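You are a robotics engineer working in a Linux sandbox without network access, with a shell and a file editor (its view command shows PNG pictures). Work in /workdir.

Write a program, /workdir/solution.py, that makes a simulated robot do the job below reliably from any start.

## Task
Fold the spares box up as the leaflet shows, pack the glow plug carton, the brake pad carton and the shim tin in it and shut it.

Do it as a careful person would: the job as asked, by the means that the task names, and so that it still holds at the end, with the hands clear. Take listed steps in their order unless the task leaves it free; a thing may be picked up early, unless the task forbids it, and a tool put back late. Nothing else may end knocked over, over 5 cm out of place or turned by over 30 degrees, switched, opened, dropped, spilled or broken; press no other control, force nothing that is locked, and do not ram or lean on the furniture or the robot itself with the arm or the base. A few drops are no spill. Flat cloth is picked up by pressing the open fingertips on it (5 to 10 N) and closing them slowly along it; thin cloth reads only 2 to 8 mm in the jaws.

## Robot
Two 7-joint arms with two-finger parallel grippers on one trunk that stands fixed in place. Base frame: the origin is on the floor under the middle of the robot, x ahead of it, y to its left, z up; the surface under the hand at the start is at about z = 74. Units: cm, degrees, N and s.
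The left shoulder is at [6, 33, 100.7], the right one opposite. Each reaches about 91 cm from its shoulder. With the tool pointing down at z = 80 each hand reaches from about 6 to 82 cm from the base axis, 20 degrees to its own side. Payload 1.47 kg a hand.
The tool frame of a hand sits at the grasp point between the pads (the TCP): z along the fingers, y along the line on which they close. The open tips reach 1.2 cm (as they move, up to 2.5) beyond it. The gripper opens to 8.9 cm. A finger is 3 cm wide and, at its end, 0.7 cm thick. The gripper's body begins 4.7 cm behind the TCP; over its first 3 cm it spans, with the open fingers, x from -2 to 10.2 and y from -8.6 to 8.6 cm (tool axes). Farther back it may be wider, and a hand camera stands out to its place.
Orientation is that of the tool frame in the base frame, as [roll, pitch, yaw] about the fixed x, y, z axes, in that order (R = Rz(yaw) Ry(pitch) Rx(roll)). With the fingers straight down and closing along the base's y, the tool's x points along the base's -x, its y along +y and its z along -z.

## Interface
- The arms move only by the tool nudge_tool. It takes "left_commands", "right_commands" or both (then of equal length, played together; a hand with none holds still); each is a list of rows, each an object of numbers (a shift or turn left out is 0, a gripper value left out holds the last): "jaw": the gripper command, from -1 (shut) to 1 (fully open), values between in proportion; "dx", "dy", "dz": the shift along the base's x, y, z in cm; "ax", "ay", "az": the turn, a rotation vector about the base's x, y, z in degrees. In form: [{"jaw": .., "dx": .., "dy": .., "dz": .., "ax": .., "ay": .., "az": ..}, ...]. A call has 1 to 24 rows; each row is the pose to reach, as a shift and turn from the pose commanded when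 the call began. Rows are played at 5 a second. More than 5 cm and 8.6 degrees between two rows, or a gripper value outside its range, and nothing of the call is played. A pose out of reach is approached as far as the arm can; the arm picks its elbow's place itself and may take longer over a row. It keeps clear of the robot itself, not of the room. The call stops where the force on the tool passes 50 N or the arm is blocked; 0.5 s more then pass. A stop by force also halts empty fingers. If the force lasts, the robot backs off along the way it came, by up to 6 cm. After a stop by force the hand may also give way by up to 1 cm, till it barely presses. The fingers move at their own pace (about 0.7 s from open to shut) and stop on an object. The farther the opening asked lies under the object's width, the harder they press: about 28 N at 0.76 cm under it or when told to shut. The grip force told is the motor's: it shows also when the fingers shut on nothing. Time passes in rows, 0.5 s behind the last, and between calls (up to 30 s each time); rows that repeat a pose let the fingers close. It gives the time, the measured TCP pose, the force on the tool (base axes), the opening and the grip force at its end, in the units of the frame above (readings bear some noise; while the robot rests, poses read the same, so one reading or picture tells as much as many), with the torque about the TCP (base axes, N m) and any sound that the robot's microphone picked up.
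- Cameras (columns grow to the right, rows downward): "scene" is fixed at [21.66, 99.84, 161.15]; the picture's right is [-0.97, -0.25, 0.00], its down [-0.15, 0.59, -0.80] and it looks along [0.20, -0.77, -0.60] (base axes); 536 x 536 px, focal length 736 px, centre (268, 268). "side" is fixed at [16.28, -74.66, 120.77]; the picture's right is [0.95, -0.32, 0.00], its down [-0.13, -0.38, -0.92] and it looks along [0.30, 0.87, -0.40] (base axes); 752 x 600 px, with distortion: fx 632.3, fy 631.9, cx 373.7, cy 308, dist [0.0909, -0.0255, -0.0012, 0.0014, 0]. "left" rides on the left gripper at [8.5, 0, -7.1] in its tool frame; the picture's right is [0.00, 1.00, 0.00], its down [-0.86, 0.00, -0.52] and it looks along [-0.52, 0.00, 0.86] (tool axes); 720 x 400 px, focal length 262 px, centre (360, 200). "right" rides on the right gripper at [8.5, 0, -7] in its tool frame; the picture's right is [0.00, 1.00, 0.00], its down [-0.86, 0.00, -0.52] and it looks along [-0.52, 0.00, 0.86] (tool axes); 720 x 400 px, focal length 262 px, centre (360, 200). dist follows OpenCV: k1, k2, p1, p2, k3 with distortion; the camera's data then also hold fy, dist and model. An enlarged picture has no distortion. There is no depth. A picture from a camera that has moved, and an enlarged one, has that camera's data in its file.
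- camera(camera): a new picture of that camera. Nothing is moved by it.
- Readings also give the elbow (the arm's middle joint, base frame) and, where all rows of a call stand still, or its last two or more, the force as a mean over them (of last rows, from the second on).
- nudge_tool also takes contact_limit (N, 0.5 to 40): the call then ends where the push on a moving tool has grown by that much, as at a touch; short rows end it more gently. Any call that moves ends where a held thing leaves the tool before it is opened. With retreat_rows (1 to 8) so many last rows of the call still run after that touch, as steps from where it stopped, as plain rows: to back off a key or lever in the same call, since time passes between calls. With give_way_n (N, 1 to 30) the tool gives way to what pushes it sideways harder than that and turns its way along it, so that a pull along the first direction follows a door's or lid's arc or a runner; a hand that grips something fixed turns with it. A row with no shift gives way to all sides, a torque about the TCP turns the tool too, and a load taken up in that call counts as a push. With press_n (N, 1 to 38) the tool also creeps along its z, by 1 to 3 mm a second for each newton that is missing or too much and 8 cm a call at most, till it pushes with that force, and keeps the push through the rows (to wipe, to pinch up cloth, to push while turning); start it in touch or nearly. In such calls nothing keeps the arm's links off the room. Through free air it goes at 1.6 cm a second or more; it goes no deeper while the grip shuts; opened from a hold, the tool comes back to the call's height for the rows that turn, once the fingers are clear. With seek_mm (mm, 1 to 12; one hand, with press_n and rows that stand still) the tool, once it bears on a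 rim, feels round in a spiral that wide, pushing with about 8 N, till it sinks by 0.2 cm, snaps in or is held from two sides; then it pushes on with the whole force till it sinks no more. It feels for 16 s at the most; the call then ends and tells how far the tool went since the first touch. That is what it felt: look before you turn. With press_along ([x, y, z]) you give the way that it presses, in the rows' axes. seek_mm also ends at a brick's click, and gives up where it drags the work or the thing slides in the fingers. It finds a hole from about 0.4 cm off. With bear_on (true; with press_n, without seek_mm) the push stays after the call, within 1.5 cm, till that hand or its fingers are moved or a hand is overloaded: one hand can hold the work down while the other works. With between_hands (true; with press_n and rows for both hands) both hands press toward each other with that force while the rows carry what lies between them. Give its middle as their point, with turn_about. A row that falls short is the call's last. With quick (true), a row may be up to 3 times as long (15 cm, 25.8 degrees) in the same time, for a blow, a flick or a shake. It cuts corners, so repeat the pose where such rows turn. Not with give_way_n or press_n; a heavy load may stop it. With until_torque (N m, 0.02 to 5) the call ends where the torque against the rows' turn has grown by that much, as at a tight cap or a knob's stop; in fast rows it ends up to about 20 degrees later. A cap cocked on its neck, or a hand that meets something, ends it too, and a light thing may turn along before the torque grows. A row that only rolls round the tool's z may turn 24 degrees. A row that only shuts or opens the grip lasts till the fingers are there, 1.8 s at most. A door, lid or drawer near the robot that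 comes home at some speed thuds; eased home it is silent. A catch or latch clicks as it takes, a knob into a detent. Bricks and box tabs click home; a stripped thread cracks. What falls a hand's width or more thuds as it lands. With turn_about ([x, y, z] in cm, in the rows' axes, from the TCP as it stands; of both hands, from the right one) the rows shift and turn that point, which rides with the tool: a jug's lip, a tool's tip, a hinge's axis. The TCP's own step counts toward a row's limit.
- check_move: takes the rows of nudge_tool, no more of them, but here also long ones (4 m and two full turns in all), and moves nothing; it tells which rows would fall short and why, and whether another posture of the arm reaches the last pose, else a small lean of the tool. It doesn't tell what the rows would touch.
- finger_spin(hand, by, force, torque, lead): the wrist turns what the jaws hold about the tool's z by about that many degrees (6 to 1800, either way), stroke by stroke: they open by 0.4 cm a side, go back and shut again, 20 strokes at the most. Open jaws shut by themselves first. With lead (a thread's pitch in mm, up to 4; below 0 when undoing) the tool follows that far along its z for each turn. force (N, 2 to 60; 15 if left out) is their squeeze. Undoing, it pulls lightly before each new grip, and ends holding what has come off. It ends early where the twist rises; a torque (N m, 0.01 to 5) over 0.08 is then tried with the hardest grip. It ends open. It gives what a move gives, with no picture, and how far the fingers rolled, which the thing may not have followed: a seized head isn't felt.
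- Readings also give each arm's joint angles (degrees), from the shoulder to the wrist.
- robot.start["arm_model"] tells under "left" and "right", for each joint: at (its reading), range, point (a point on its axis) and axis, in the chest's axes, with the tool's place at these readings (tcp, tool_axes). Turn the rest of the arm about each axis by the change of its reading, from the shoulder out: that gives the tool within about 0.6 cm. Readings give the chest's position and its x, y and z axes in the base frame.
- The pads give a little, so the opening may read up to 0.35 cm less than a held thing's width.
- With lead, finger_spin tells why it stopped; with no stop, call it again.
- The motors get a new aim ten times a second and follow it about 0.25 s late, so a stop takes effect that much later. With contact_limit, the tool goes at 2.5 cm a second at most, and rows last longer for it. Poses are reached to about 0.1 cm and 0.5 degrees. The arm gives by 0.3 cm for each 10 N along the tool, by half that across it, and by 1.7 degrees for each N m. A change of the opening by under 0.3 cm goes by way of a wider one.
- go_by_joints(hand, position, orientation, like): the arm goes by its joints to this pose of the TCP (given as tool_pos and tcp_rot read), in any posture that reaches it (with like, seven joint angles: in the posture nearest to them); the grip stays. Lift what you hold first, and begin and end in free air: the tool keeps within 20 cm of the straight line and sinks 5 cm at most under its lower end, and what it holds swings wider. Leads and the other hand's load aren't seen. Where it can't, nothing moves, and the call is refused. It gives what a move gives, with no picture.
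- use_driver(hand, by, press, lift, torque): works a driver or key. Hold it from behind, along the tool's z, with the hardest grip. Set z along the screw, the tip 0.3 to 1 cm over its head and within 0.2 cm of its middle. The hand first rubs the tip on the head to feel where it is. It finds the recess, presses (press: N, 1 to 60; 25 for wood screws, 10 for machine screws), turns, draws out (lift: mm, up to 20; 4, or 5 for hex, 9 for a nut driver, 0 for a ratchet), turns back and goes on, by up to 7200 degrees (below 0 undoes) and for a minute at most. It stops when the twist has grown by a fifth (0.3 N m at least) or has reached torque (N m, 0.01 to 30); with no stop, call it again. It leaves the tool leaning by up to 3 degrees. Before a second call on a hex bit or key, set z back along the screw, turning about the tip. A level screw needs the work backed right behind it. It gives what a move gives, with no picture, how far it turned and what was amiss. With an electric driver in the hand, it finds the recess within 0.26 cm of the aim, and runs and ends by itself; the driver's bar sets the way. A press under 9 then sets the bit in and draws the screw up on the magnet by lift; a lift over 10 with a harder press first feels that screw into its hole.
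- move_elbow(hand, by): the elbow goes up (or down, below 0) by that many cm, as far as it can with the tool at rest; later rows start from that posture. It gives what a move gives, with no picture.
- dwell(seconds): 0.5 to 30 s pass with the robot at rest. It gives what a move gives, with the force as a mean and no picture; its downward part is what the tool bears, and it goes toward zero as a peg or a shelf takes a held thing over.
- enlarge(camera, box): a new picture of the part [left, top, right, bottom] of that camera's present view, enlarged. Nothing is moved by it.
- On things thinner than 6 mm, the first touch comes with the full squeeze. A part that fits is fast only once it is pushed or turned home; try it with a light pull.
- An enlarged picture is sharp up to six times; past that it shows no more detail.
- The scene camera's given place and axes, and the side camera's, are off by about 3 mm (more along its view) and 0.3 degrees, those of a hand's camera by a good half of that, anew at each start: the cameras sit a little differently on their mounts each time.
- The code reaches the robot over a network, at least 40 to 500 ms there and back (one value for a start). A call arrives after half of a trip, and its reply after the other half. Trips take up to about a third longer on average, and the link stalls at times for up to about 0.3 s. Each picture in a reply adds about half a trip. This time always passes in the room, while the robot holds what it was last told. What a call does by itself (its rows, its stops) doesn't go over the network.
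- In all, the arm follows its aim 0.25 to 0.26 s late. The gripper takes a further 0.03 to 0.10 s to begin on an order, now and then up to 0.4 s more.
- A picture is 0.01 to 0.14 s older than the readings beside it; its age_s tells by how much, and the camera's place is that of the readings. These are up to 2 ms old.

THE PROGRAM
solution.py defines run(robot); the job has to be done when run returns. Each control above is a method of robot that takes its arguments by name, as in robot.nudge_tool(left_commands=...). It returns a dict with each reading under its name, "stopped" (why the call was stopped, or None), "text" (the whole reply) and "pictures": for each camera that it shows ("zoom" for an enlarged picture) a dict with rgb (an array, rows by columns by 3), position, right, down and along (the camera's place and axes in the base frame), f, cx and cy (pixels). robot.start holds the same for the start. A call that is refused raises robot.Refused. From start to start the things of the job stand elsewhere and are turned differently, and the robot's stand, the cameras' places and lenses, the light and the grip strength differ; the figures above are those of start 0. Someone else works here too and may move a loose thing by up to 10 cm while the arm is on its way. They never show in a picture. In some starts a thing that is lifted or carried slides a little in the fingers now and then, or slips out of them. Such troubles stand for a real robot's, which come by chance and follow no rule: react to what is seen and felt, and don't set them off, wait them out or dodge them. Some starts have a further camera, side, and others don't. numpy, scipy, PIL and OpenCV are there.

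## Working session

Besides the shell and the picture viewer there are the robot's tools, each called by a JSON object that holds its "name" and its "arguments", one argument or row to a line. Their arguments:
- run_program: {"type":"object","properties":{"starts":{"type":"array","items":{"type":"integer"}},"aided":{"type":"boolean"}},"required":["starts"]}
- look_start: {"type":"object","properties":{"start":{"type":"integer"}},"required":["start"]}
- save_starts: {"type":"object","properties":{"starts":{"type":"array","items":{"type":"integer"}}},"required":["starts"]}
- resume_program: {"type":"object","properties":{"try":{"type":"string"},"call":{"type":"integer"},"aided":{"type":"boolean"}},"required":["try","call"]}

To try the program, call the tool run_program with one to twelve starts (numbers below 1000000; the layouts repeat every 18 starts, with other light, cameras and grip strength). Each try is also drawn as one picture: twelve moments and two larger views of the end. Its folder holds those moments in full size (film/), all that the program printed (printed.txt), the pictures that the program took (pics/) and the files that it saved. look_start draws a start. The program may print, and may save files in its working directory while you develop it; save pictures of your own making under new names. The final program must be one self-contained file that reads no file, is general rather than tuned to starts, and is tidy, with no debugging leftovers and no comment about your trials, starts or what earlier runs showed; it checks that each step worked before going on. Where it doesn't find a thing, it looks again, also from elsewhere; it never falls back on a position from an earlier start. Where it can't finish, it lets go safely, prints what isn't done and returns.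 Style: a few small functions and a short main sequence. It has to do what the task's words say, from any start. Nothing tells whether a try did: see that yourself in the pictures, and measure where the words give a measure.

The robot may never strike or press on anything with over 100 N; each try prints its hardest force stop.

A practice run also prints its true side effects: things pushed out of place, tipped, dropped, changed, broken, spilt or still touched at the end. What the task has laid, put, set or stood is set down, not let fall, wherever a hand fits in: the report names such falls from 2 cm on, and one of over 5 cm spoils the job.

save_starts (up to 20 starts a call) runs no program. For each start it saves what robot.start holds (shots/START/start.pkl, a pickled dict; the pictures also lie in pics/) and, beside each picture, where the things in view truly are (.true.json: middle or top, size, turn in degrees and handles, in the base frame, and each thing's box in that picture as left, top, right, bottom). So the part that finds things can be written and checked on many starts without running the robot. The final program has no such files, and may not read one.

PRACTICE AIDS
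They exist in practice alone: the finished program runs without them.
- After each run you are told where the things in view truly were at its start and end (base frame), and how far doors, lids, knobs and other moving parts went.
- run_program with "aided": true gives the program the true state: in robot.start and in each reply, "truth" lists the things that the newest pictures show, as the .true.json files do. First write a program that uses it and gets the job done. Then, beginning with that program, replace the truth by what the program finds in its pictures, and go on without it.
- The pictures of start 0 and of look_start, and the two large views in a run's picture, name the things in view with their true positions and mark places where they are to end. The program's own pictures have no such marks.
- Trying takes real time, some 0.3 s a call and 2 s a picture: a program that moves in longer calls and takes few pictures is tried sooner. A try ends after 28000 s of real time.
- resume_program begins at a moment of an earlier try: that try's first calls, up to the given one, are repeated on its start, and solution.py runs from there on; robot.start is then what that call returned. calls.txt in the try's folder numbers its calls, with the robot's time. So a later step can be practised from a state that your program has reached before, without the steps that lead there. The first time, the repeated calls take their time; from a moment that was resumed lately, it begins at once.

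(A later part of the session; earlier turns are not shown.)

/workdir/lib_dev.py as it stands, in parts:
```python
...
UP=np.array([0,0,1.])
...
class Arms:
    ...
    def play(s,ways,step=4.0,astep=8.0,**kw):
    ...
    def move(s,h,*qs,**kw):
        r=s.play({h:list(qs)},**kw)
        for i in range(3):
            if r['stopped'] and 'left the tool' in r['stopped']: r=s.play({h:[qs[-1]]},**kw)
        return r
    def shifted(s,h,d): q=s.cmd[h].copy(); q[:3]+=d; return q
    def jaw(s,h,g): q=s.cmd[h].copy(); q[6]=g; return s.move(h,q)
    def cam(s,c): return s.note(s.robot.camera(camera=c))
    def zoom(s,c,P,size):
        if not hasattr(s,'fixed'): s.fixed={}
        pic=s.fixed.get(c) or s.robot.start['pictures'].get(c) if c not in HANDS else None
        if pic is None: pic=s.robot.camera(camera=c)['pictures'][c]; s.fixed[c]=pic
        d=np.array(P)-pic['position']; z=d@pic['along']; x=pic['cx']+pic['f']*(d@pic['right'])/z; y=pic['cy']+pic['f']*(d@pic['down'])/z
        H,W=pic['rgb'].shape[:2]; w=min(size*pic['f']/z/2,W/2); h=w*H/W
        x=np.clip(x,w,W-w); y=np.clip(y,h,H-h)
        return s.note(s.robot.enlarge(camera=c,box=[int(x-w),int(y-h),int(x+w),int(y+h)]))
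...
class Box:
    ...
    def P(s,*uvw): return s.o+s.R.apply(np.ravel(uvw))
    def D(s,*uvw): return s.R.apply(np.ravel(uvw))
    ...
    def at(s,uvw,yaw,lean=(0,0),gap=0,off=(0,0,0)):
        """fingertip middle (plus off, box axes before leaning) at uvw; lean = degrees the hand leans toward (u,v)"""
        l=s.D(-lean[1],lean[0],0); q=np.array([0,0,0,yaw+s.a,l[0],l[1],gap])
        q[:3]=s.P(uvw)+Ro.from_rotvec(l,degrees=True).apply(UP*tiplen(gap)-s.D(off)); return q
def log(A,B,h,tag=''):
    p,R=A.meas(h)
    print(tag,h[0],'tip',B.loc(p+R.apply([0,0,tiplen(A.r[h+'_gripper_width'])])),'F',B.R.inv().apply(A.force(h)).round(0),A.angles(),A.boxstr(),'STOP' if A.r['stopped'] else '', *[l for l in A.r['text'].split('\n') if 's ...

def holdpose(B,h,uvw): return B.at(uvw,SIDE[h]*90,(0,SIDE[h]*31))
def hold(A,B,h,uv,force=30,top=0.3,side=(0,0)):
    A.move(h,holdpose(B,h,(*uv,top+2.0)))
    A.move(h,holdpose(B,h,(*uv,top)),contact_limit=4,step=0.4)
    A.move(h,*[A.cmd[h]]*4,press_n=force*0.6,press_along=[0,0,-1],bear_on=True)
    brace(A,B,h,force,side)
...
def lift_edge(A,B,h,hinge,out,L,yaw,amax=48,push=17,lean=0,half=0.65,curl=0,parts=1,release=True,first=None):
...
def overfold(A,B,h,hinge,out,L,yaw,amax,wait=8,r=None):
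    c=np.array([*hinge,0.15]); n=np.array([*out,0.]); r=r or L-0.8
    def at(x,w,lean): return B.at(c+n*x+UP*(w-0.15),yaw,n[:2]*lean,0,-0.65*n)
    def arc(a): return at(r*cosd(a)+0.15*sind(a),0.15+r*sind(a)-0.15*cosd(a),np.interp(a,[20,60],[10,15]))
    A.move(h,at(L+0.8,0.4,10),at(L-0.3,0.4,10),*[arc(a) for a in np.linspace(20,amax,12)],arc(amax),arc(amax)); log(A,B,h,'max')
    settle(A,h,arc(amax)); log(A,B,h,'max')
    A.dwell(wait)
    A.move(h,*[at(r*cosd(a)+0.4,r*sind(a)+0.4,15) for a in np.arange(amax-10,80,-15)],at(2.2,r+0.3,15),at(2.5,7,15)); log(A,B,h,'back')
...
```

{"name": "resume_program", "arguments": {
  "try": "027_start0",
  "call": 114,
  "aided": true
}}

```text
start 0: the program ran to its end; ended at 247 s after 15 calls; force stops 0; side effects: spares box is still touched; picture: runs/029_start0/film.png
truly, at the start (base frame, cm): spares box middle [42.0, -3.0, 74.1], turned -86.0 degrees; glow plug carton middle [30.9, 18.3, 74.9], turned -6.0 degrees; spares box inside top [42.2, -3.0, 74.3], turned -86.0 degrees; brake pad carton middle [39.6, 17.0, 74.9], turned -138.0 degrees; shim tin middle [38.9, -19.8, 74.9], turned -121.0 degrees; spares box right side middle [42.7, -12.8, 74.1], turned to 0.0 degrees (shut 90.0, open 0.0); spares box right back ear middle [52.0, -12.1, 74.1], turned to 0.0 degrees (shut 90.0, open 0.0); spares box right front ear middle [33.2, -13.4, 74.1], turned to -0.0 degrees (shut 90.0, open 0.0); spares box back wall middle [51.3, -2.4, 74.1], turned to -0.0 degrees (shut 90.0, open 0.0); spares box front wall middle [32.7, -3.7, 74.1], turned to -0.0 degrees (shut 90.0, open 0.0); spares box wall top middle [30.3, -3.8, 74.1], turned to -0.0 degrees (shut 90.0, open 0.0); spares box right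 lid wing middle [61.0, -10.5, 74.1], turned to 0.0 degrees (shut 90.0, open 0.0); spares box inner wall middle [27.8, -4.0, 74.1], turned to 0.0 degrees (shut 90.0, open 0.0); spares box lid middle [60.1, -1.8, 74.1], turned to 0.0 degrees (shut 90.0, open 0.0); spares box left side middle [41.4, 6.8, 74.1], turned to 0.0 degrees (shut 90.0, open 0.0); spares box left back ear middle [50.6, 7.4, 74.1], turned to 0.0 degrees (shut 90.0, open 0.0)
truly, at the end (base frame, cm): spares box middle [42.7, -3.3, 74.1], turned -86.0 degrees; glow plug carton middle [30.9, 18.3, 74.9], turned -6.0 degrees; spares box inside top [42.9, -3.3, 74.3], turned -86.0 degrees; brake pad carton middle [39.6, 17.0, 74.9], turned -138.0 degrees; shim tin middle [38.9, -19.8, 74.9], turned -121.0 degrees; spares box left back ear middle [49.2, 2.4, 76.3], turned to 89.7 degrees (shut 90.0, open 0.0); spares box left side middle [42.2, 4.4, 76.3], turned to 88.5 degrees (shut 90.0, open 0.0); spares box wall top middle [35.9, -3.8, 78.5], turned to 76.5 degrees (shut 90.0, open 0.0); spares box back wall middle [52.0, -2.7, 74.1], turned to 0.4 degrees (shut 90.0, open 0.0); spares box inner wall middle [36.3, -3.8, 76.5], turned to 102.3 degrees (shut 90.0, open 0.0); spares box front wall middle [35.6, -3.8, 76.3], turned to 89.5 degrees (shut 90.0, open 0.0); spares box right front ear middle [36.2, -8.7, 76.3], turned to 89.6 degrees (shut 90.0, open 0.0); spares box left front ear middle [35.6, 1.2, 76.4], turned to 89.5 degrees (shut 90.0, open 0.0); spares box right back ear middle [49.9, -8.1, 76.3], turned to 89.9 degrees (shut 90.0, open 0.0); spares box right side middle [43.2, -11.0, 76.3], turned to 89.6 degrees (shut 90.0, open 0.0); spares box lid middle [60.8, -2.1, 74.2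], turned to -0.4 degrees (shut 90.0, open 0.0)
truly, parts that move: spares box right side turns from 90 (shut) to 0 (open) degrees: 0 at the start, 0 to 90.2 on the way, 89.6 at the end; spares box right back ear turns from 90 (shut) to 0 (open) degrees: 0 at the start, 0 to 89.9 on the way, 89.9 at the end; spares box right front ear turns from 90 (shut) to 0 (open) degrees: -0 at the start, -0 to 89.8 on the way, 89.6 at the end; spares box back wall turns from 90 (shut) to 0 (open) degrees: -0 at the start, -0 to 0.4 on the way, 0.4 at the end; spares box front wall turns from 90 (shut) to 0 (open) degrees: -0 at the start, -0 to 90.3 on the way, 89.5 at the end; spares box wall top turns from 90 (shut) to 0 (open) degrees: -0 at the start, -0 to 95.6 on the way, 76.5 at the end; spares box right lid wing turns from 90 (shut) to 0 (open) degrees: 0 at the start, 0 to 0 on the way, 0 at the end; spares box inner wall turns from 90 (shut) to 0 (open) degrees: 0 at the start, 0 to 104.7 on the way, 102.3 at the end
0.8 w=1.84 r tip [-6.42  0.07  1.93] F [ 4. -1. 11.] LS=90 RS=90 LF=90 RF=90 LB=90 RB=90 FW=88 WT=95 IW=64 box 42.8,-3.3 -86 
0.3 w=1.84 r tip [-6.42  0.07  1.94] F [6. 1. 4.]  box 42.8,-3.3 -86 
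0.2 w=1.84 r tip [-6.44  0.07  1.94] F [7. 2. 1.] IW=65 box 42.8,-3.3 -86 
0.2 w=1.84 r tip [-6.48  0.05  1.93] F [10.  2. -0.] WT=93 box 42.8,-3.3 -86 
0.2 w=1.26 r tip [-6.81  0.01  2.18] F [ 4.  2. -0.] WT=72 IW=101 box 42.7,-3.3 -86 
-0.3 w=1.26 r tip [-6.81  0.01  2.17] F [ 1. -0.  3.]  box 42.7,-3.3 -86 
-0.3 w=1.22 r tip [-6.82  0.01  2.17] F [-2. -2. 11.]  box 42.7,-3.3 -86 
-0.3 w=1.22 r tip [-6.79  0.02  2.17] F [-5. -5. 18.] FW=90 WT=70 IW=104 box 42.7,-3.3 -86 
-0.3 w=1.22 r tip [-6.78  0.01  2.16] F [-6. -7. 25.]  box 42.7,-3.3 -86 
['right_wrist_force: [-5.8, -7.4, 24.7]', 'right_mean force: [-5.96, -7.48, 25.31]', 'right_torque: [-0.1, 0.14, -0.06]', 'right_gripper_width: 1.22', 'right_gripper_force: 21.4', 'right_elbow: [14.2, -27.07, 128.59]']
 r tip [-6.96 -0.07  7.98] F [-0.  1.  0.] LS=88 WT=76 IW=102 box 42.7,-3.3 -86
```

```bash
cd /workdir; echo ------; cat lib_dev.py; echo ------; cat exp.py; echo -----; tail -20 runs/029_start0/calls.txt
```

```text
------
import numpy as np
from scipy.spatial.transform import Rotation as Ro
np.set_printoptions(precision=2,suppress=True,linewidth=200)
def rot(r): return Ro.from_euler('xyz',r,degrees=True)
DOWN=rot([180,0,180])
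def Rz(a): return Ro.from_euler('z',a,degrees=True)
def sind(a): return np.sin(np.radians(a))
def cosd(a): return np.cos(np.radians(a))
HANDS=('left','right'); SIDE={'left':1,'right':-1}; OTHER={'left':'right','right':'left'}
UP=np.array([0,0,1.])
SHORT={'left side':'LS','right side':'RS','left front ear':'LF','right front ear':'RF','left back ear':'LB','right back ear':'RB','front wall':'FW','wall top':'WT','inner wall':'IW','back wall':'BW','lid':'LID','left lid wing':'LW','right lid wing':'RW','lid flap':'FL'}
def tiplen(w): return float(np.interp(w,[0,2.2,4.44,6.7,8.9],[2.44,2.48,2.36,1.95,1.24]))
# pose = [x,y,z (TCP), yaw, leanx, leany (rotvec deg), gap]
def orient(q): return Ro.from_rotvec([q[4],q[5],0],degrees=True)*Rz(q[3])*DOWN
class Arms:
    def __init__(s,robot):
        s.robot=robot; s.r=robot.start; s.cmd={}; s.T={}; s.dirty={h:True for h in HANDS}
        for h in HANDS:
            s.cmd[h]=np.array([0,0,0,SIDE[h]*150.,0,0,max(0,s.r[h+'_gripper_width'])]); s.sync(h)
            if s.cmd[h][6]<0.2: s.cmd[h][6]=0
        s.note(s.r)
    def note(s,r):
        if 'left_tool_pos' in r: s.r=r
        s.fresh=[]
        for t in r.get('truth',[]): s.T[t['name']]=t; s.fresh.append(t['name'])
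        return r
    def meas(s,h): return np.array(s.r[h+'_tool_pos']),rot(s.r[h+'_tcp_rot'])
    def sync(s,h):
        p,R=s.meas(h); q=s.cmd[h].copy(); q[:3]=p
        ax=-R.apply([0,0,1]); c=np.cross(UP,ax); n=np.linalg.norm(c)
        q[4:6]=c[:2]/max(n,1e-9)*np.degrees(np.arctan2(n,ax[2]))
        yaw=(Ro.from_rotvec([q[4],q[5],0],degrees=True).inv()*R*DOWN.inv()).as_rotvec(degrees=True)[2]
        q[3]+=(yaw-q[3]+180)%360-180; s.cmd[h]=q
    def force(s,h): return np.array(s.r.get(h+'_mean force',s.r[h+'_wrist_force']))
    def angles(s):
        if not hasattr(s,'last'): s.last={}
        now={v:s.T['spares box '+k]['now'] for k,v in SHORT.items() if 'spares box '+k in s.fresh}
        ch={k:v for k,v in now.items() if abs(v-s.last.get(k,0))>1.4}; s.last.update(ch)
        return ' '.join(f'{k}={v:.0f}' for k,v in ch.items())
    def ang(s,v): return s.T['spares box '+{b:a for a,b in SHORT.items()}[v]]['now']
    def boxstr(s):
        b=s.T['spares box']; return f"box {b['centre'][0]},{b['centre'][1]} {b['yaw']:.0f}"+(f" t{b['tilt']}" if b['tilt'] else '')
    def play(s,ways,step=4.0,astep=8.0,**kw):
        hs=list(ways); rows={h:[s.cmd[h]] for h in hs}
        for k in range(len(ways[hs[0]])):
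            n=1
            for h in hs:
                d=ways[h][k]-rows[h][-1]
                n=max(n,int(np.ceil(np.linalg.norm(d[:3])/step-1e-6)),int(np.ceil((abs(d[3])+np.linalg.norm(d[4:6]))/astep-1e-6)))
            for h in hs: rows[h]+=list(np.linspace(rows[h][-1],ways[h][k],n+1)[1:])
        N=len(rows[hs[0]])-1; per=int(np.ceil(N/np.ceil(N/21))) if N>24 or max(abs(rows[h][-1][3]-rows[h][0][3]) for h in hs)>150 else 24
        for k in range(1,N+1,per):
            args={}
            for h in hs:
                q0=s.cmd[h]; L=[]; g=q0[6]
                for q in rows[h][k:k+per]:
                    row=dict(zip(['dx','dy','dz','ax','ay','az'],map(float,[*(q[:3]-q0[:3]),*(orient(q)*orient(q0).inv()).as_rotvec(degrees=True)])))
                    if abs(q[6]-g)>1e-6: row['jaw']=float(np.clip(q[6]/4.45-1,-1,1)); g=q[6]
                    L.append(row)
                args[h+'_commands']=L
            s.note(s.robot.nudge_tool(**args,**kw))
            bad=False
            for h in hs:
                s.cmd[h]=rows[h][k:k+per][-1].copy()
                p,R=s.meas(h); short=[l for l in s.r['text'].split('\n') if 'short by' in l or 'reach' in l]
                if s.r['stopped'] or 'press_n' in kw or short:
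                    if short or not ('press_n' in kw or 'contact_limit' in kw): print('SHORT',h,str(s.r['stopped'])[:90],short); bad=True
                    s.sync(h); s.dirty[h]=True
                elif s.dirty[h] and k+per>N and np.linalg.norm(s.force(h))<2.5: s.sync(h); s.dirty[h]=False
            if s.r['stopped'] or bad: break
        return s.r
    def move(s,h,*qs,**kw):
        r=s.play({h:list(qs)},**kw)
        for i in range(3):
            if r['stopped'] and 'left the tool' in r['stopped']: r=s.play({h:[qs[-1]]},**kw)
        return r
    def shifted(s,h,d): q=s.cmd[h].copy(); q[:3]+=d; return q
    def jaw(s,h,g): q=s.cmd[h].copy(); q[6]=g; return s.move(h,q)
    def cam(s,c): return s.note(s.robot.camera(camera=c))
    def zoom(s,c,P,size):
        if not hasattr(s,'fixed'): s.fixed={}
        pic=s.fixed.get(c) or s.robot.start['pictures'].get(c) if c not in HANDS else None
        if pic is None: pic=s.robot.camera(camera=c)['pictures'][c]; s.fixed[c]=pic
        d=np.array(P)-pic['position']; z=d@pic['along']; x=pic['cx']+pic['f']*(d@pic['right'])/z; y=pic['cy']+pic['f']*(d@pic['down'])/z
        H,W=pic['rgb'].shape[:2]; w=min(size*pic['f']/z/2,W/2); h=w*H/W
        x=np.clip(x,w,W-w); y=np.clip(y,h,H-h)
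        return s.note(s.robot.enlarge(camera=c,box=[int(x-w),int(y-h),int(x+w),int(y+h)]))
    def dwell(s,t): return s.note(s.robot.dwell(seconds=t))
class Box:
    def __init__(s,A):
        b=A.T['spares box']; s.o=np.array([*b['centre'][:2],74.0]); s.a=b['yaw']+90; s.R=Rz(s.a)
    def P(s,*uvw): return s.o+s.R.apply(np.ravel(uvw))
    def D(s,*uvw): return s.R.apply(np.ravel(uvw))
    def loc(s,p): return s.R.inv().apply(np.array(p)-s.o)
    def at(s,uvw,yaw,lean=(0,0),gap=0,off=(0,0,0)):
        """fingertip middle (plus off, box axes before leaning) at uvw; lean = degrees the hand leans toward (u,v)"""
        l=s.D(-lean[1],lean[0],0); q=np.array([0,0,0,yaw+s.a,l[0],l[1],gap])
        q[:3]=s.P(uvw)+Ro.from_rotvec(l,degrees=True).apply(UP*tiplen(gap)-s.D(off)); return q
def log(A,B,h,tag=''):
    p,R=A.meas(h)
    print(tag,h[0],'tip',B.loc(p+R.apply([0,0,tiplen(A.r[h+'_gripper_width'])])),'F',B.R.inv().apply(A.force(h)).round(0),A.angles(),A.boxstr(),'STOP' if A.r['stopped'] else '', *[l for l in A.r['text'].split('\n') if 'sound' in l or 'click' in l or 'heard' in l])

def holdpose(B,h,uvw): return B.at(uvw,SIDE[h]*90,(0,SIDE[h]*31))
def hold(A,B,h,uv,force=30,top=0.3,side=(0,0)):
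    A.move(h,holdpose(B,h,(*uv,top+2.0)))
    A.move(h,holdpose(B,h,(*uv,top)),contact_limit=4,step=0.4)
    A.move(h,*[A.cmd[h]]*4,press_n=force*0.6,press_along=[0,0,-1],bear_on=True)
    brace(A,B,h,force,side)
def brace(A,B,h,force,side):
    for k in range(2):
        q=A.shifted(h,(A.force(h)-B.D(*side,0))*[0.04,0.055,0])
        A.move(h,*[q]*4,press_n=force,press_along=[0,0,-1],bear_on=True)
def tip(A,B,h):
    p,R=A.meas(h); return B.loc(p+R.apply([0,0,tiplen(A.r[h+'_gripper_width'])]))
def settle(A,h,goal,n=2,fmax=25):
    for i in range(n):
        e=goal[:3]-A.meas(h)[0]
        if np.linalg.norm(e)<0.08 or np.linalg.norm(A.force(h))>fmax: break
        q=A.shifted(h,e); A.move(h,q,q)
def lift_edge(A,B,h,hinge,out,L,yaw,amax=48,push=17,lean=0,half=0.65,curl=0,parts=1,release=True,first=None):
    first=first or push
    c=np.array([*hinge,0.15]); n=np.array([*out,0.]); N=B.D(n)
    at=lambda r,w:B.at(c+n*r+UP*(w-0.15),yaw,n[:2]*lean,0,-half*n)
    A.move(h,at(L+0.6,2.5),at(L+0.6,0.7))
    A.move(h,at(L+0.6,-0.3),contact_limit=4,step=0.2)
    A.dirty[h]=False
    q=A.shifted(h,-UP*0.12); A.move(h,q,q)
    A.move(h,A.shifted(h,-N*(0.6+first/30)),step=0.15)
    for i in range(4):
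        f=A.force(h)@N
        if f>first-1.5: break
        q=A.shifted(h,-N*min(0.6,(first-f)/16)); A.move(h,q,q,step=0.15)
    log(A,B,h,'edge')
    p=A.meas(h)[0]; give=(p-A.cmd[h][:3])@N; q0=A.cmd[h].copy(); q0[:3]+=N*give; q0[2]=p[2]
    def arc(a,k=1):
        r=L-curl*a; g=give*np.interp(a,[0,20],[1,push/first])
        q=q0.copy(); q[:3]+=N*(r*cosd(a)-L-k*g*cosd(a))+UP*(r-k*push*0.028)*sind(a); return q
    for part in np.array_split(np.r_[0,1,2,4,np.linspace(6,amax,15)],parts):
        A.move(h,*[arc(a) for a in part]); log(A,B,h,f'lift {part[-1]:.0f} give {give:.2f}')
    ok=np.linalg.norm(A.force(h))>push*0.4
    if release:
        q=arc(amax,0); q1=q.copy(); q1[:3]+=N*0.6+UP*0.3; q2=q.copy(); q2[:3]+=N*(L*(1-cosd(amax))+curl*amax+1.2)+UP*0.3
        A.move(h,q1,q2,step=1); log(A,B,h,'rel')
    return ok
def overfold(A,B,h,hinge,out,L,yaw,amax,wait=8,r=None):
    c=np.array([*hinge,0.15]); n=np.array([*out,0.]); r=r or L-0.8
    def at(x,w,lean): return B.at(c+n*x+UP*(w-0.15),yaw,n[:2]*lean,0,-0.65*n)
    def arc(a): return at(r*cosd(a)+0.15*sind(a),0.15+r*sind(a)-0.15*cosd(a),np.interp(a,[20,60],[10,15]))
    A.move(h,at(L+0.8,0.4,10),at(L-0.3,0.4,10),*[arc(a) for a in np.linspace(20,amax,12)],arc(amax),arc(amax)); log(A,B,h,'max')
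    settle(A,h,arc(amax)); log(A,B,h,'max')
    A.dwell(wait)
    A.move(h,*[at(r*cosd(a)+0.4,r*sind(a)+0.4,15) for a in np.arange(amax-10,80,-15)],at(2.2,r+0.3,15),at(2.5,7,15)); log(A,B,h,'back')
FINGER=np.array([(1.55,0),(1.55,-0.65),(0.8,-1.3),(-0.8,-1.3),(-1.55,-0.65),(-1.55,0)])
def fold_ear(A,B,h,end,amax,wait=1):
    s=SIDE[h]; c=np.array([6.8*end,7.6*s]); F=FINGER*[1,s]
    def at(a,gap,w=1.4,r=3.6,clear=0):
        e=np.array([end*cosd(a),-s*sind(a)]); n=np.array([end*sind(a),s*cosd(a)])
        k=np.exp(-(F@n)*4); p=k@F/k.sum()
        pad=c+e*(r-p@e)+n*(0.15+clear-(F@n).min())
        if gap is None: gap=7.8-s*pad[1]
        return B.at((pad[0],pad[1]+s*gap/2,w),s*180,gap=gap)
    A.move(h,at(0,5.5,7,clear=2),at(0,5.5,clear=2),*[at(a,5.5) for a in np.linspace(0,115,12)]); log(A,B,h,'ear')
    A.move(h,at(120,4.6),at(125,3.9),*[at(a,None) for a in np.linspace(130,amax,4)]); log(A,B,h,'pinch')
    A.dwell(wait)
    A.move(h,at(130,4),at(110,5.5),at(95,5.5),at(80,5.5),at(75,5.5,7)); log(A,B,h,'back')
def swap(A,B,h,tip,uv,force=30):
    """h becomes the worker, the other hand the holder"""
    s=SIDE[h]; o=OTHER[h]
    A.move(h,A.shifted(h,UP*8))
    A.play({h:[B.at(tip,s*180)],o:[holdpose(B,o,(*uv,8))]})
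    hold(A,B,o,uv,force); log(A,B,o,'hold')
def raise_front(A,B,h):
    s=SIDE[h]
    def lead(u,w,lean): return B.at((u,0,w),s*180,(-lean,0),0,(1.55,0,0))
    A.move(h,lead(-17.2,4.5,6),lead(-17.2,0.45,6))
    for ps in [[(-15,0.45,6),(-13.3,0.55,8)],[(-12.4,0.6,8)],[(-11.6,1.2,10)],[(-10.7,1.9,12)],[(-9.3,2.7,12)],[(-8,3.2,10),(-6.9,3.4,8)]]:
        A.move(h,*[lead(*p) for p in ps],lead(*ps[-1]),step=0.5); log(A,B,h,'raise')
    A.dwell(5)
    A.move(h,lead(-9,3.6,10),lead(-13,5,15)); log(A,B,h,'back')
def roll(A,B,h):
    s=SIDE[h]
    def lead(u,w,lean=15): return B.at((u,0,w),s*90,(-lean,0),0,(0.65,0,0))
    A.move(h,lead(-13,5))
    for ps in [[(-10.5,5.2),(-7.5,6.1)],[(-6,6.4)],[(-4.6,6.1)],[(-3.3,5.0)],[(-3.1,3.8)],[(-3.3,2.7)]]:
        A.move(h,*[lead(*p) for p in ps],lead(*ps[-1]),step=0.5); log(A,B,h,'roll')
        if np.linalg.norm(A.force(h))>30 or A.r['stopped']: break
    A.dwell(5)
    A.move(h,lead(-3.5,5),lead(-5,7),lead(-8,8.5)); log(A,B,h,'back')
def front(A,B,h):
    s=SIDE[h]
    def at(u,w,lean,gap): return B.at((u,0,w),s*90,(-lean,0),gap,(-gap/2,0,0))
    A.move(h,at(-11.3,8,22,6),at(-11.3,2.6,22,6))
    for ps in [[(-9.5,2.9,22,6),(-8.3,3.5,24,6)],[(-7.1,3.9,26,6)],[(-7.1,3.9,27,4)],
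              [(-7.1,3.2,18,3.6)],[(-7.2,2.3,8,3)],[(-7.2,1.8,0,2.2)],[(-7.25,1.6,0,1.4)],[(-6.8,1.4,0,0)],[(-6.8,0.6,0,0)]]:
        A.move(h,*[at(*p) for p in ps],at(*ps[-1]),step=0.5); log(A,B,h,'fw')
        if np.linalg.norm(A.force(h))>30 or A.r['stopped']: break
    A.move(h,at(-8.3,1.6,0,3),at(-8.3,8,0,3)); log(A,B,h,'end')
------

def run(robot):
    A=Arms(robot); A.cam('left'); A.cam('side'); B=Box(A)
    h='right'; A.cmd[h][6]=0; A.dirty[h]=False
    for dz in (0.8,0.3,0.2,0.2,0.2,-0.3,-0.3,-0.3,-0.3):
        q=A.shifted(h,UP*dz); A.move(h,q,q,q); log(A,B,h,f"{dz} w={A.r['right_gripper_width']}")
    print([l for l in A.r['text'].split('\n') if 'joint' not in l and 'chest' not in l][-6:])
    A.jaw(h,3); A.move(h,A.shifted(h,UP*7)); log(A,B,h)
    A.zoom('side',B.P(-3,0,2),26)
-----
110 228.1 s nudge_tool
111 229.3 s nudge_tool
112 230.3 s nudge_tool
113 231.3 s nudge_tool
114 232.5 s nudge_tool
115 232.6 s camera
116 232.7 s camera
117 234.0 s nudge_tool
118 235.2 s nudge_tool
119 236.3 s nudge_tool
120 237.5 s nudge_tool
121 239.3 s nudge_tool
122 240.5 s nudge_tool
123 241.7 s nudge_tool
124 242.9 s nudge_tool
125 244.1 s nudge_tool
126 245.9 s nudge_tool
127 246.9 s nudge_tool
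128 247.0 s camera
129 247.1 s enlarge
```

```bash
cd /workdir; ls; ls runs/029_start0 runs/029_start0/film runs/029_start0/pics; tail -40 runs/029_start0/printed.txt; cat montage.py ortho.py
```

```text
exp.py
lib_018.py
lib_dev.py
montage.py
ortho.py
pics
runs
shots
solution.py
start0
tmp
runs/029_start0:
calls.txt
film
film.png
pics
printed.txt
solution.py

runs/029_start0/film:
00_231s.png
01_231s.png
02_231s.png
03_244s.png
04_244s.png
05_244s.png
06_244s.png
07_244s.png
08_244s.png
09_247s.png
10_247s.png
11_247s.png

runs/029_start0/pics:
146_left.json
146_left.png
147_side.json
147_side.png
160_side.json
160_side.png
161_zoom.json
161_zoom.png
0.8 w=1.84 r tip [-6.42  0.07  1.93] F [ 4. -1. 11.] LS=90 RS=90 LF=90 RF=90 LB=90 RB=90 FW=88 WT=95 IW=64 box 42.8,-3.3 -86 
0.3 w=1.84 r tip [-6.42  0.07  1.94] F [6. 1. 4.]  box 42.8,-3.3 -86 
0.2 w=1.84 r tip [-6.44  0.07  1.94] F [7. 2. 1.] IW=65 box 42.8,-3.3 -86 
0.2 w=1.84 r tip [-6.48  0.05  1.93] F [10.  2. -0.] WT=93 box 42.8,-3.3 -86 
0.2 w=1.26 r tip [-6.81  0.01  2.18] F [ 4.  2. -0.] WT=72 IW=101 box 42.7,-3.3 -86 
-0.3 w=1.26 r tip [-6.81  0.01  2.17] F [ 1. -0.  3.]  box 42.7,-3.3 -86 
-0.3 w=1.22 r tip [-6.82  0.01  2.17] F [-2. -2. 11.]  box 42.7,-3.3 -86 
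-0.3 w=1.22 r tip [-6.79  0.02  2.17] F [-5. -5. 18.] FW=90 WT=70 IW=104 box 42.7,-3.3 -86 
-0.3 w=1.22 r tip [-6.78  0.01  2.16] F [-6. -7. 25.]  box 42.7,-3.3 -86 
['right_wrist_force: [-5.8, -7.4, 24.7]', 'right_mean force: [-5.96, -7.48, 25.31]', 'right_torque: [-0.1, 0.14, -0.06]', 'right_gripper_width: 1.22', 'right_gripper_force: 21.4', 'right_elbow: [14.2, -27.07, 128.59]']
 r tip [-6.96 -0.07  7.98] F [-0.  1.  0.] LS=88 WT=76 IW=102 box 42.7,-3.3 -86 
import sys
from PIL import Image
def montage(files,out,cols,scale=1,rot=0):
    ims=[Image.open(f).convert('RGB').rotate(rot) for f in files]
    W=int(max(i.width for i in ims)*scale);H=int(max(i.height for i in ims)*scale)
    M=Image.new('RGB',(W*cols,H*((len(ims)+cols-1)//cols)))
    for k,i in enumerate(ims): M.paste(i.resize((int(i.width*scale),int(i.height*scale)),Image.LANCZOS),((k%cols)*W,(k//cols)*H))
    M.save(out)
if __name__=='__main__':
    montage(sys.argv[5:],sys.argv[1],int(sys.argv[2]),float(sys.argv[3]),int(sys.argv[4]))
import json, numpy as np, cv2
def load(f):
    c=json.load(open(f[:-4]+'.json')); c={k:(np.array(v) if isinstance(v,list) else v) for k,v in c.items()}
    c['rgb']=cv2.imread(f)[:,:,::-1].copy(); return c
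def proj(c,P):
    d=P-c['position']; z=d@c['along']; x=d@c['right']/z; y=d@c['down']/z
    if 'dist' in c:
        k1,k2,p1,p2,k3=c['dist']; r=x*x+y*y; g=1+k1*r+k2*r*r+k3*r**3
        x,y=x*g+2*p1*x*y+p2*(r+2*x*x), y*g+p1*(r+2*y*y)+2*p2*x*y
    return c['cx']+c['f']*x, c['cy']+c.get('fy',c['f'])*y
def ortho(c,org,ang,z,ur,vr,s):
    a=np.radians(ang); eu=np.array([np.cos(a),np.sin(a),0]); ev=np.array([-np.sin(a),np.cos(a),0])
    U,V=np.meshgrid(np.arange(ur[0],ur[1],1/s),np.arange(vr[1],vr[0],-1/s))
    P=np.array([org[0],org[1],z])+U[...,None]*eu+V[...,None]*ev
    x,y=proj(c,P)
    return cv2.remap(c['rgb'],(x-0.5).astype('f4'),(y-0.5).astype('f4'),cv2.INTER_CUBIC)
def grid(im,ur,vr,s):
    im=im.copy(); o=im.copy()
    for u in range(int(np.ceil(ur[0])),int(ur[1])+1):
        x=int((u-ur[0])*s); cv2.line(o,(x,0),(x,im.shape[0]),(255,0,0) if u%5==0 else (0,0,255),1); cv2.putText(im,str(u),(x+2,12),0,0.4,(0,0,0))
    for v in range(int(np.ceil(vr[0])),int(vr[1])+1):
        y=int((vr[1]-v)*s); cv2.line(o,(0,y),(im.shape[1],y),(255,0,0) if v%5==0 else (0,0,255),1); cv2.putText(im,str(v),(2,y-2),0,0.4,(0,0,0))
    return cv2.addWeighted(im,0.75,o,0.25,0)
```

View /workdir/runs/029_start0/pics/161_zoom.png

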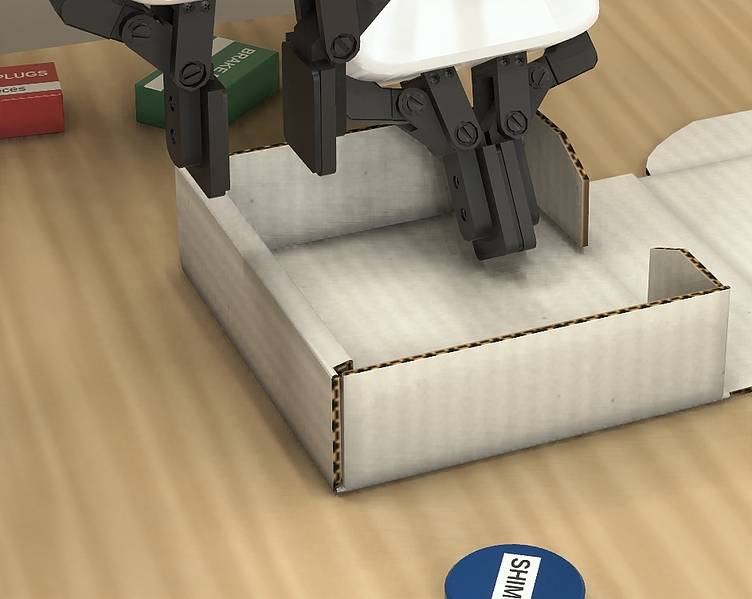

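View /workdir/start0/pics/000_scene.png

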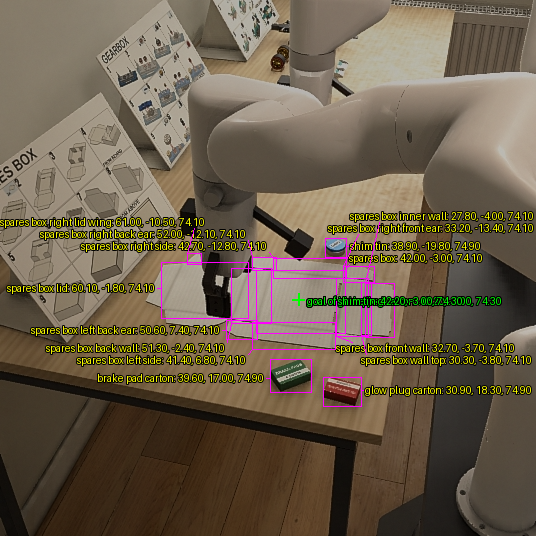

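```bash
cd /workdir; cat shots/0/pics/*scene*.true.json | head -c 5000; ls shots/0/pics
```

```text
{"time_s": 0.0, "things": [{"name": "spares box", "centre": [42.0, -3.0, 74.1], "size": [15.3, 14.3, 0.3], "yaw": -86.0, "tilt": 0, "foot_top_z": [74.0, 74.3], "box": [256, 270, 345, 333]}, {"name": "glow plug carton", "centre": [30.9, 18.3, 74.9], "size": [5.2, 3.2, 1.8], "yaw": -6.0, "tilt": 0, "foot_top_z": [74.0, 75.8], "box": [323, 377, 361, 406]}, {"name": "spares box inside", "top": [42.2, -3.0, 74.3], "size": [12.6, 10.6], "yaw": -86.0}, {"name": "brake pad carton", "centre": [39.6, 17.0, 74.9], "size": [5.6, 3.6, 1.8], "yaw": -138.0, "tilt": 0, "foot_top_z": [74.0, 75.8], "box": [270, 359, 311, 392]}, {"name": "shim tin", "centre": [38.9, -19.8, 74.9], "size": [4.1, 4.1, 1.8], "yaw": -121.0, "tilt": 0, "foot_top_z": [74.0, 75.8], "box": [325, 238, 346, 257]}, {"name": "spares box right side", "centre": [42.7, -12.8, 74.1], "moves": "turns", "axis": [-1.0, -0.07, 0.0], "pivot": [42.6, -10.6, 74.1], "now": 0.0, "shut_open": [90.0, 0.0], "box": [273, 258, 346, 278]}, {"name": "spares box right back ear", "centre": [52.0, -12.1, 74.1], "handles": [[53.7, -11.6, 74.1]], "moves": "turns", "axis": [0.07, -1.0, 0.0], "pivot": [49.5, -12.4, 74.1], "now": 0.0, "shut_open": [90.0, 0.0], "box": [252, 257, 276, 270]}, {"name": "spares box right front ear", "centre": [33.2, -13.4, 74.1], "handles": [[31.1, -13.2, 74.1]], "moves": "turns", "axis": [-0.07, 1.0, 0.0], "pivot": [35.9, -13.3, 74.1], "now": -0.0, "shut_open": [90.0, 0.0], "box": [343, 266, 374, 282]}, {"name": "spares box back wall", "centre": [51.3, -2.4, 74.1], "moves": "turns", "axis": [0.07, -1.0, 0.0], "pivot": [49.2, -2.5, 74.1], "now": -0.0, "shut_open": [90.0, 0.0], "box": [231, 268, 271, 323]}, {"name": "spares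 box front wall", "centre": [32.7, -3.7, 74.1], "moves": "turns", "axis": [-0.07, 1.0, 0.0], "pivot": [34.9, -3.5, 74.1], "now": -0.0, "shut_open": [90.0, 0.0], "box": [336, 278, 368, 336]}, {"name": "spares box wall top", "centre": [30.3, -3.8, 74.1], "moves": "turns", "axis": [-0.07, 1.0, 0.0], "pivot": [30.6, -3.8, 74.1], "now": -0.0, "shut_open": [90.0, 0.0], "box": [361, 282, 371, 335]}, {"name": "spares box right lid wing", "centre": [61.0, -10.5, 74.1], "handles": [[62.0, -11.5, 74.1]], "moves": "turns", "axis": [-1.0, -0.07, 0.0], "pivot": [60.6, -8.9, 74.1], "now": 0.0, "shut_open": [90.0, 0.0], "box": [187, 253, 201, 264]}, {"name": "spares box inner wall", "centre": [27.8, -4.0, 74.1], "handles": [[26.5, -4.1, 74.1]], "moves": "turns", "axis": [-0.07, 1.0, 0.0], "pivot": [29.9, -3.8, 74.1], "now": 0.0, "shut_open": [90.0, 0.0], "box": [365, 283, 394, 337]}, {"name": "spares box lid", "centre": [60.1, -1.8, 74.1], "moves": "turns", "axis": [0.07, -1.0, 0.0], "pivot": [53.5, -2.2, 74.1], "now": 0.0, "shut_open": [90.0, 0.0], "box": [161, 262, 248, 318]}, {"name": "spares box left side", "centre": [41.4, 6.8, 74.1], "moves": "turns", "axis": [1.0, 0.07, 0.0], "pivot": [41.5, 4.6, 74.1], "now": 0.0, "shut_open": [90.0, 0.0], "box": [252, 322, 335, 349]}, {"name": "spares box left back ear", "centre": [50.6, 7.4, 74.1], "handles": [[52.5, 6.6, 74.1]], "moves": "turns", "axis": [0.07, -1.0, 0.0], "pivot": [48.2, 7.3, 74.1], "now": 0.0, "shut_open": [90.0, 0.0], "box": [226, 320, 257, 339]}]}000_left.json
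000_left.png
000_left.true.json
000_right.json
000_right.png
000_right.true.json
000_scene.json
000_scene.png
000_scene.true.json
000_side.json
000_side.png
000_side.true.json
```

```bash
cd /workdir
cat > exp.py <<'E'

def run(robot):
    A=Arms(robot); A.cam('left'); A.cam('side'); B=Box(A)
    h='right'; A.cmd[h][6]=0; A.dirty[h]=False
    A.move(h,A.shifted(h,UP*0.7)); A.move('left',A.shifted('left',UP*8))
    A.move(h,A.shifted(h,B.D(-6,0,0)),step=1.5)
    A.jaw(h,3); A.move(h,A.shifted(h,UP*7)); A.jaw(h,0); A.cam('left'); A.cam('side'); B=Box(A); log(A,B,h)
    for h in ('right','left'):
        s=SIDE[h]; o=OTHER[h]
        A.move(h,A.shifted(h,UP*(8 if h=='left' else 1)))
        A.play({h:[B.at((19,s*12.5,9),s*180)],o:[holdpose(B,o,(19,-s*0.5,9))]})
        hold(A,B,o,(19,-s*0.5),32); log(A,B,o,'hold')
        lift_edge(A,B,h,(19,s*7.15),(0,s),3.5,s*180,amax=52,push=18)
        overfold(A,B,h,(19,s*7.15),(0,s),3.5,s*180,160 if h=='right' else 170,wait=6)
        A.cam('side'); log(A,B,h)
    A.zoom('side',B.P(12,0,2),44)
E
cat lib_dev.py exp.py > solution.py; sed -n 120,126p runs/029_start0/calls.txt
```

```text
120 237.5 s nudge_tool
121 239.3 s nudge_tool
122 240.5 s nudge_tool
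123 241.7 s nudge_tool
124 242.9 s nudge_tool
125 244.1 s nudge_tool
126 245.9 s nudge_tool
```

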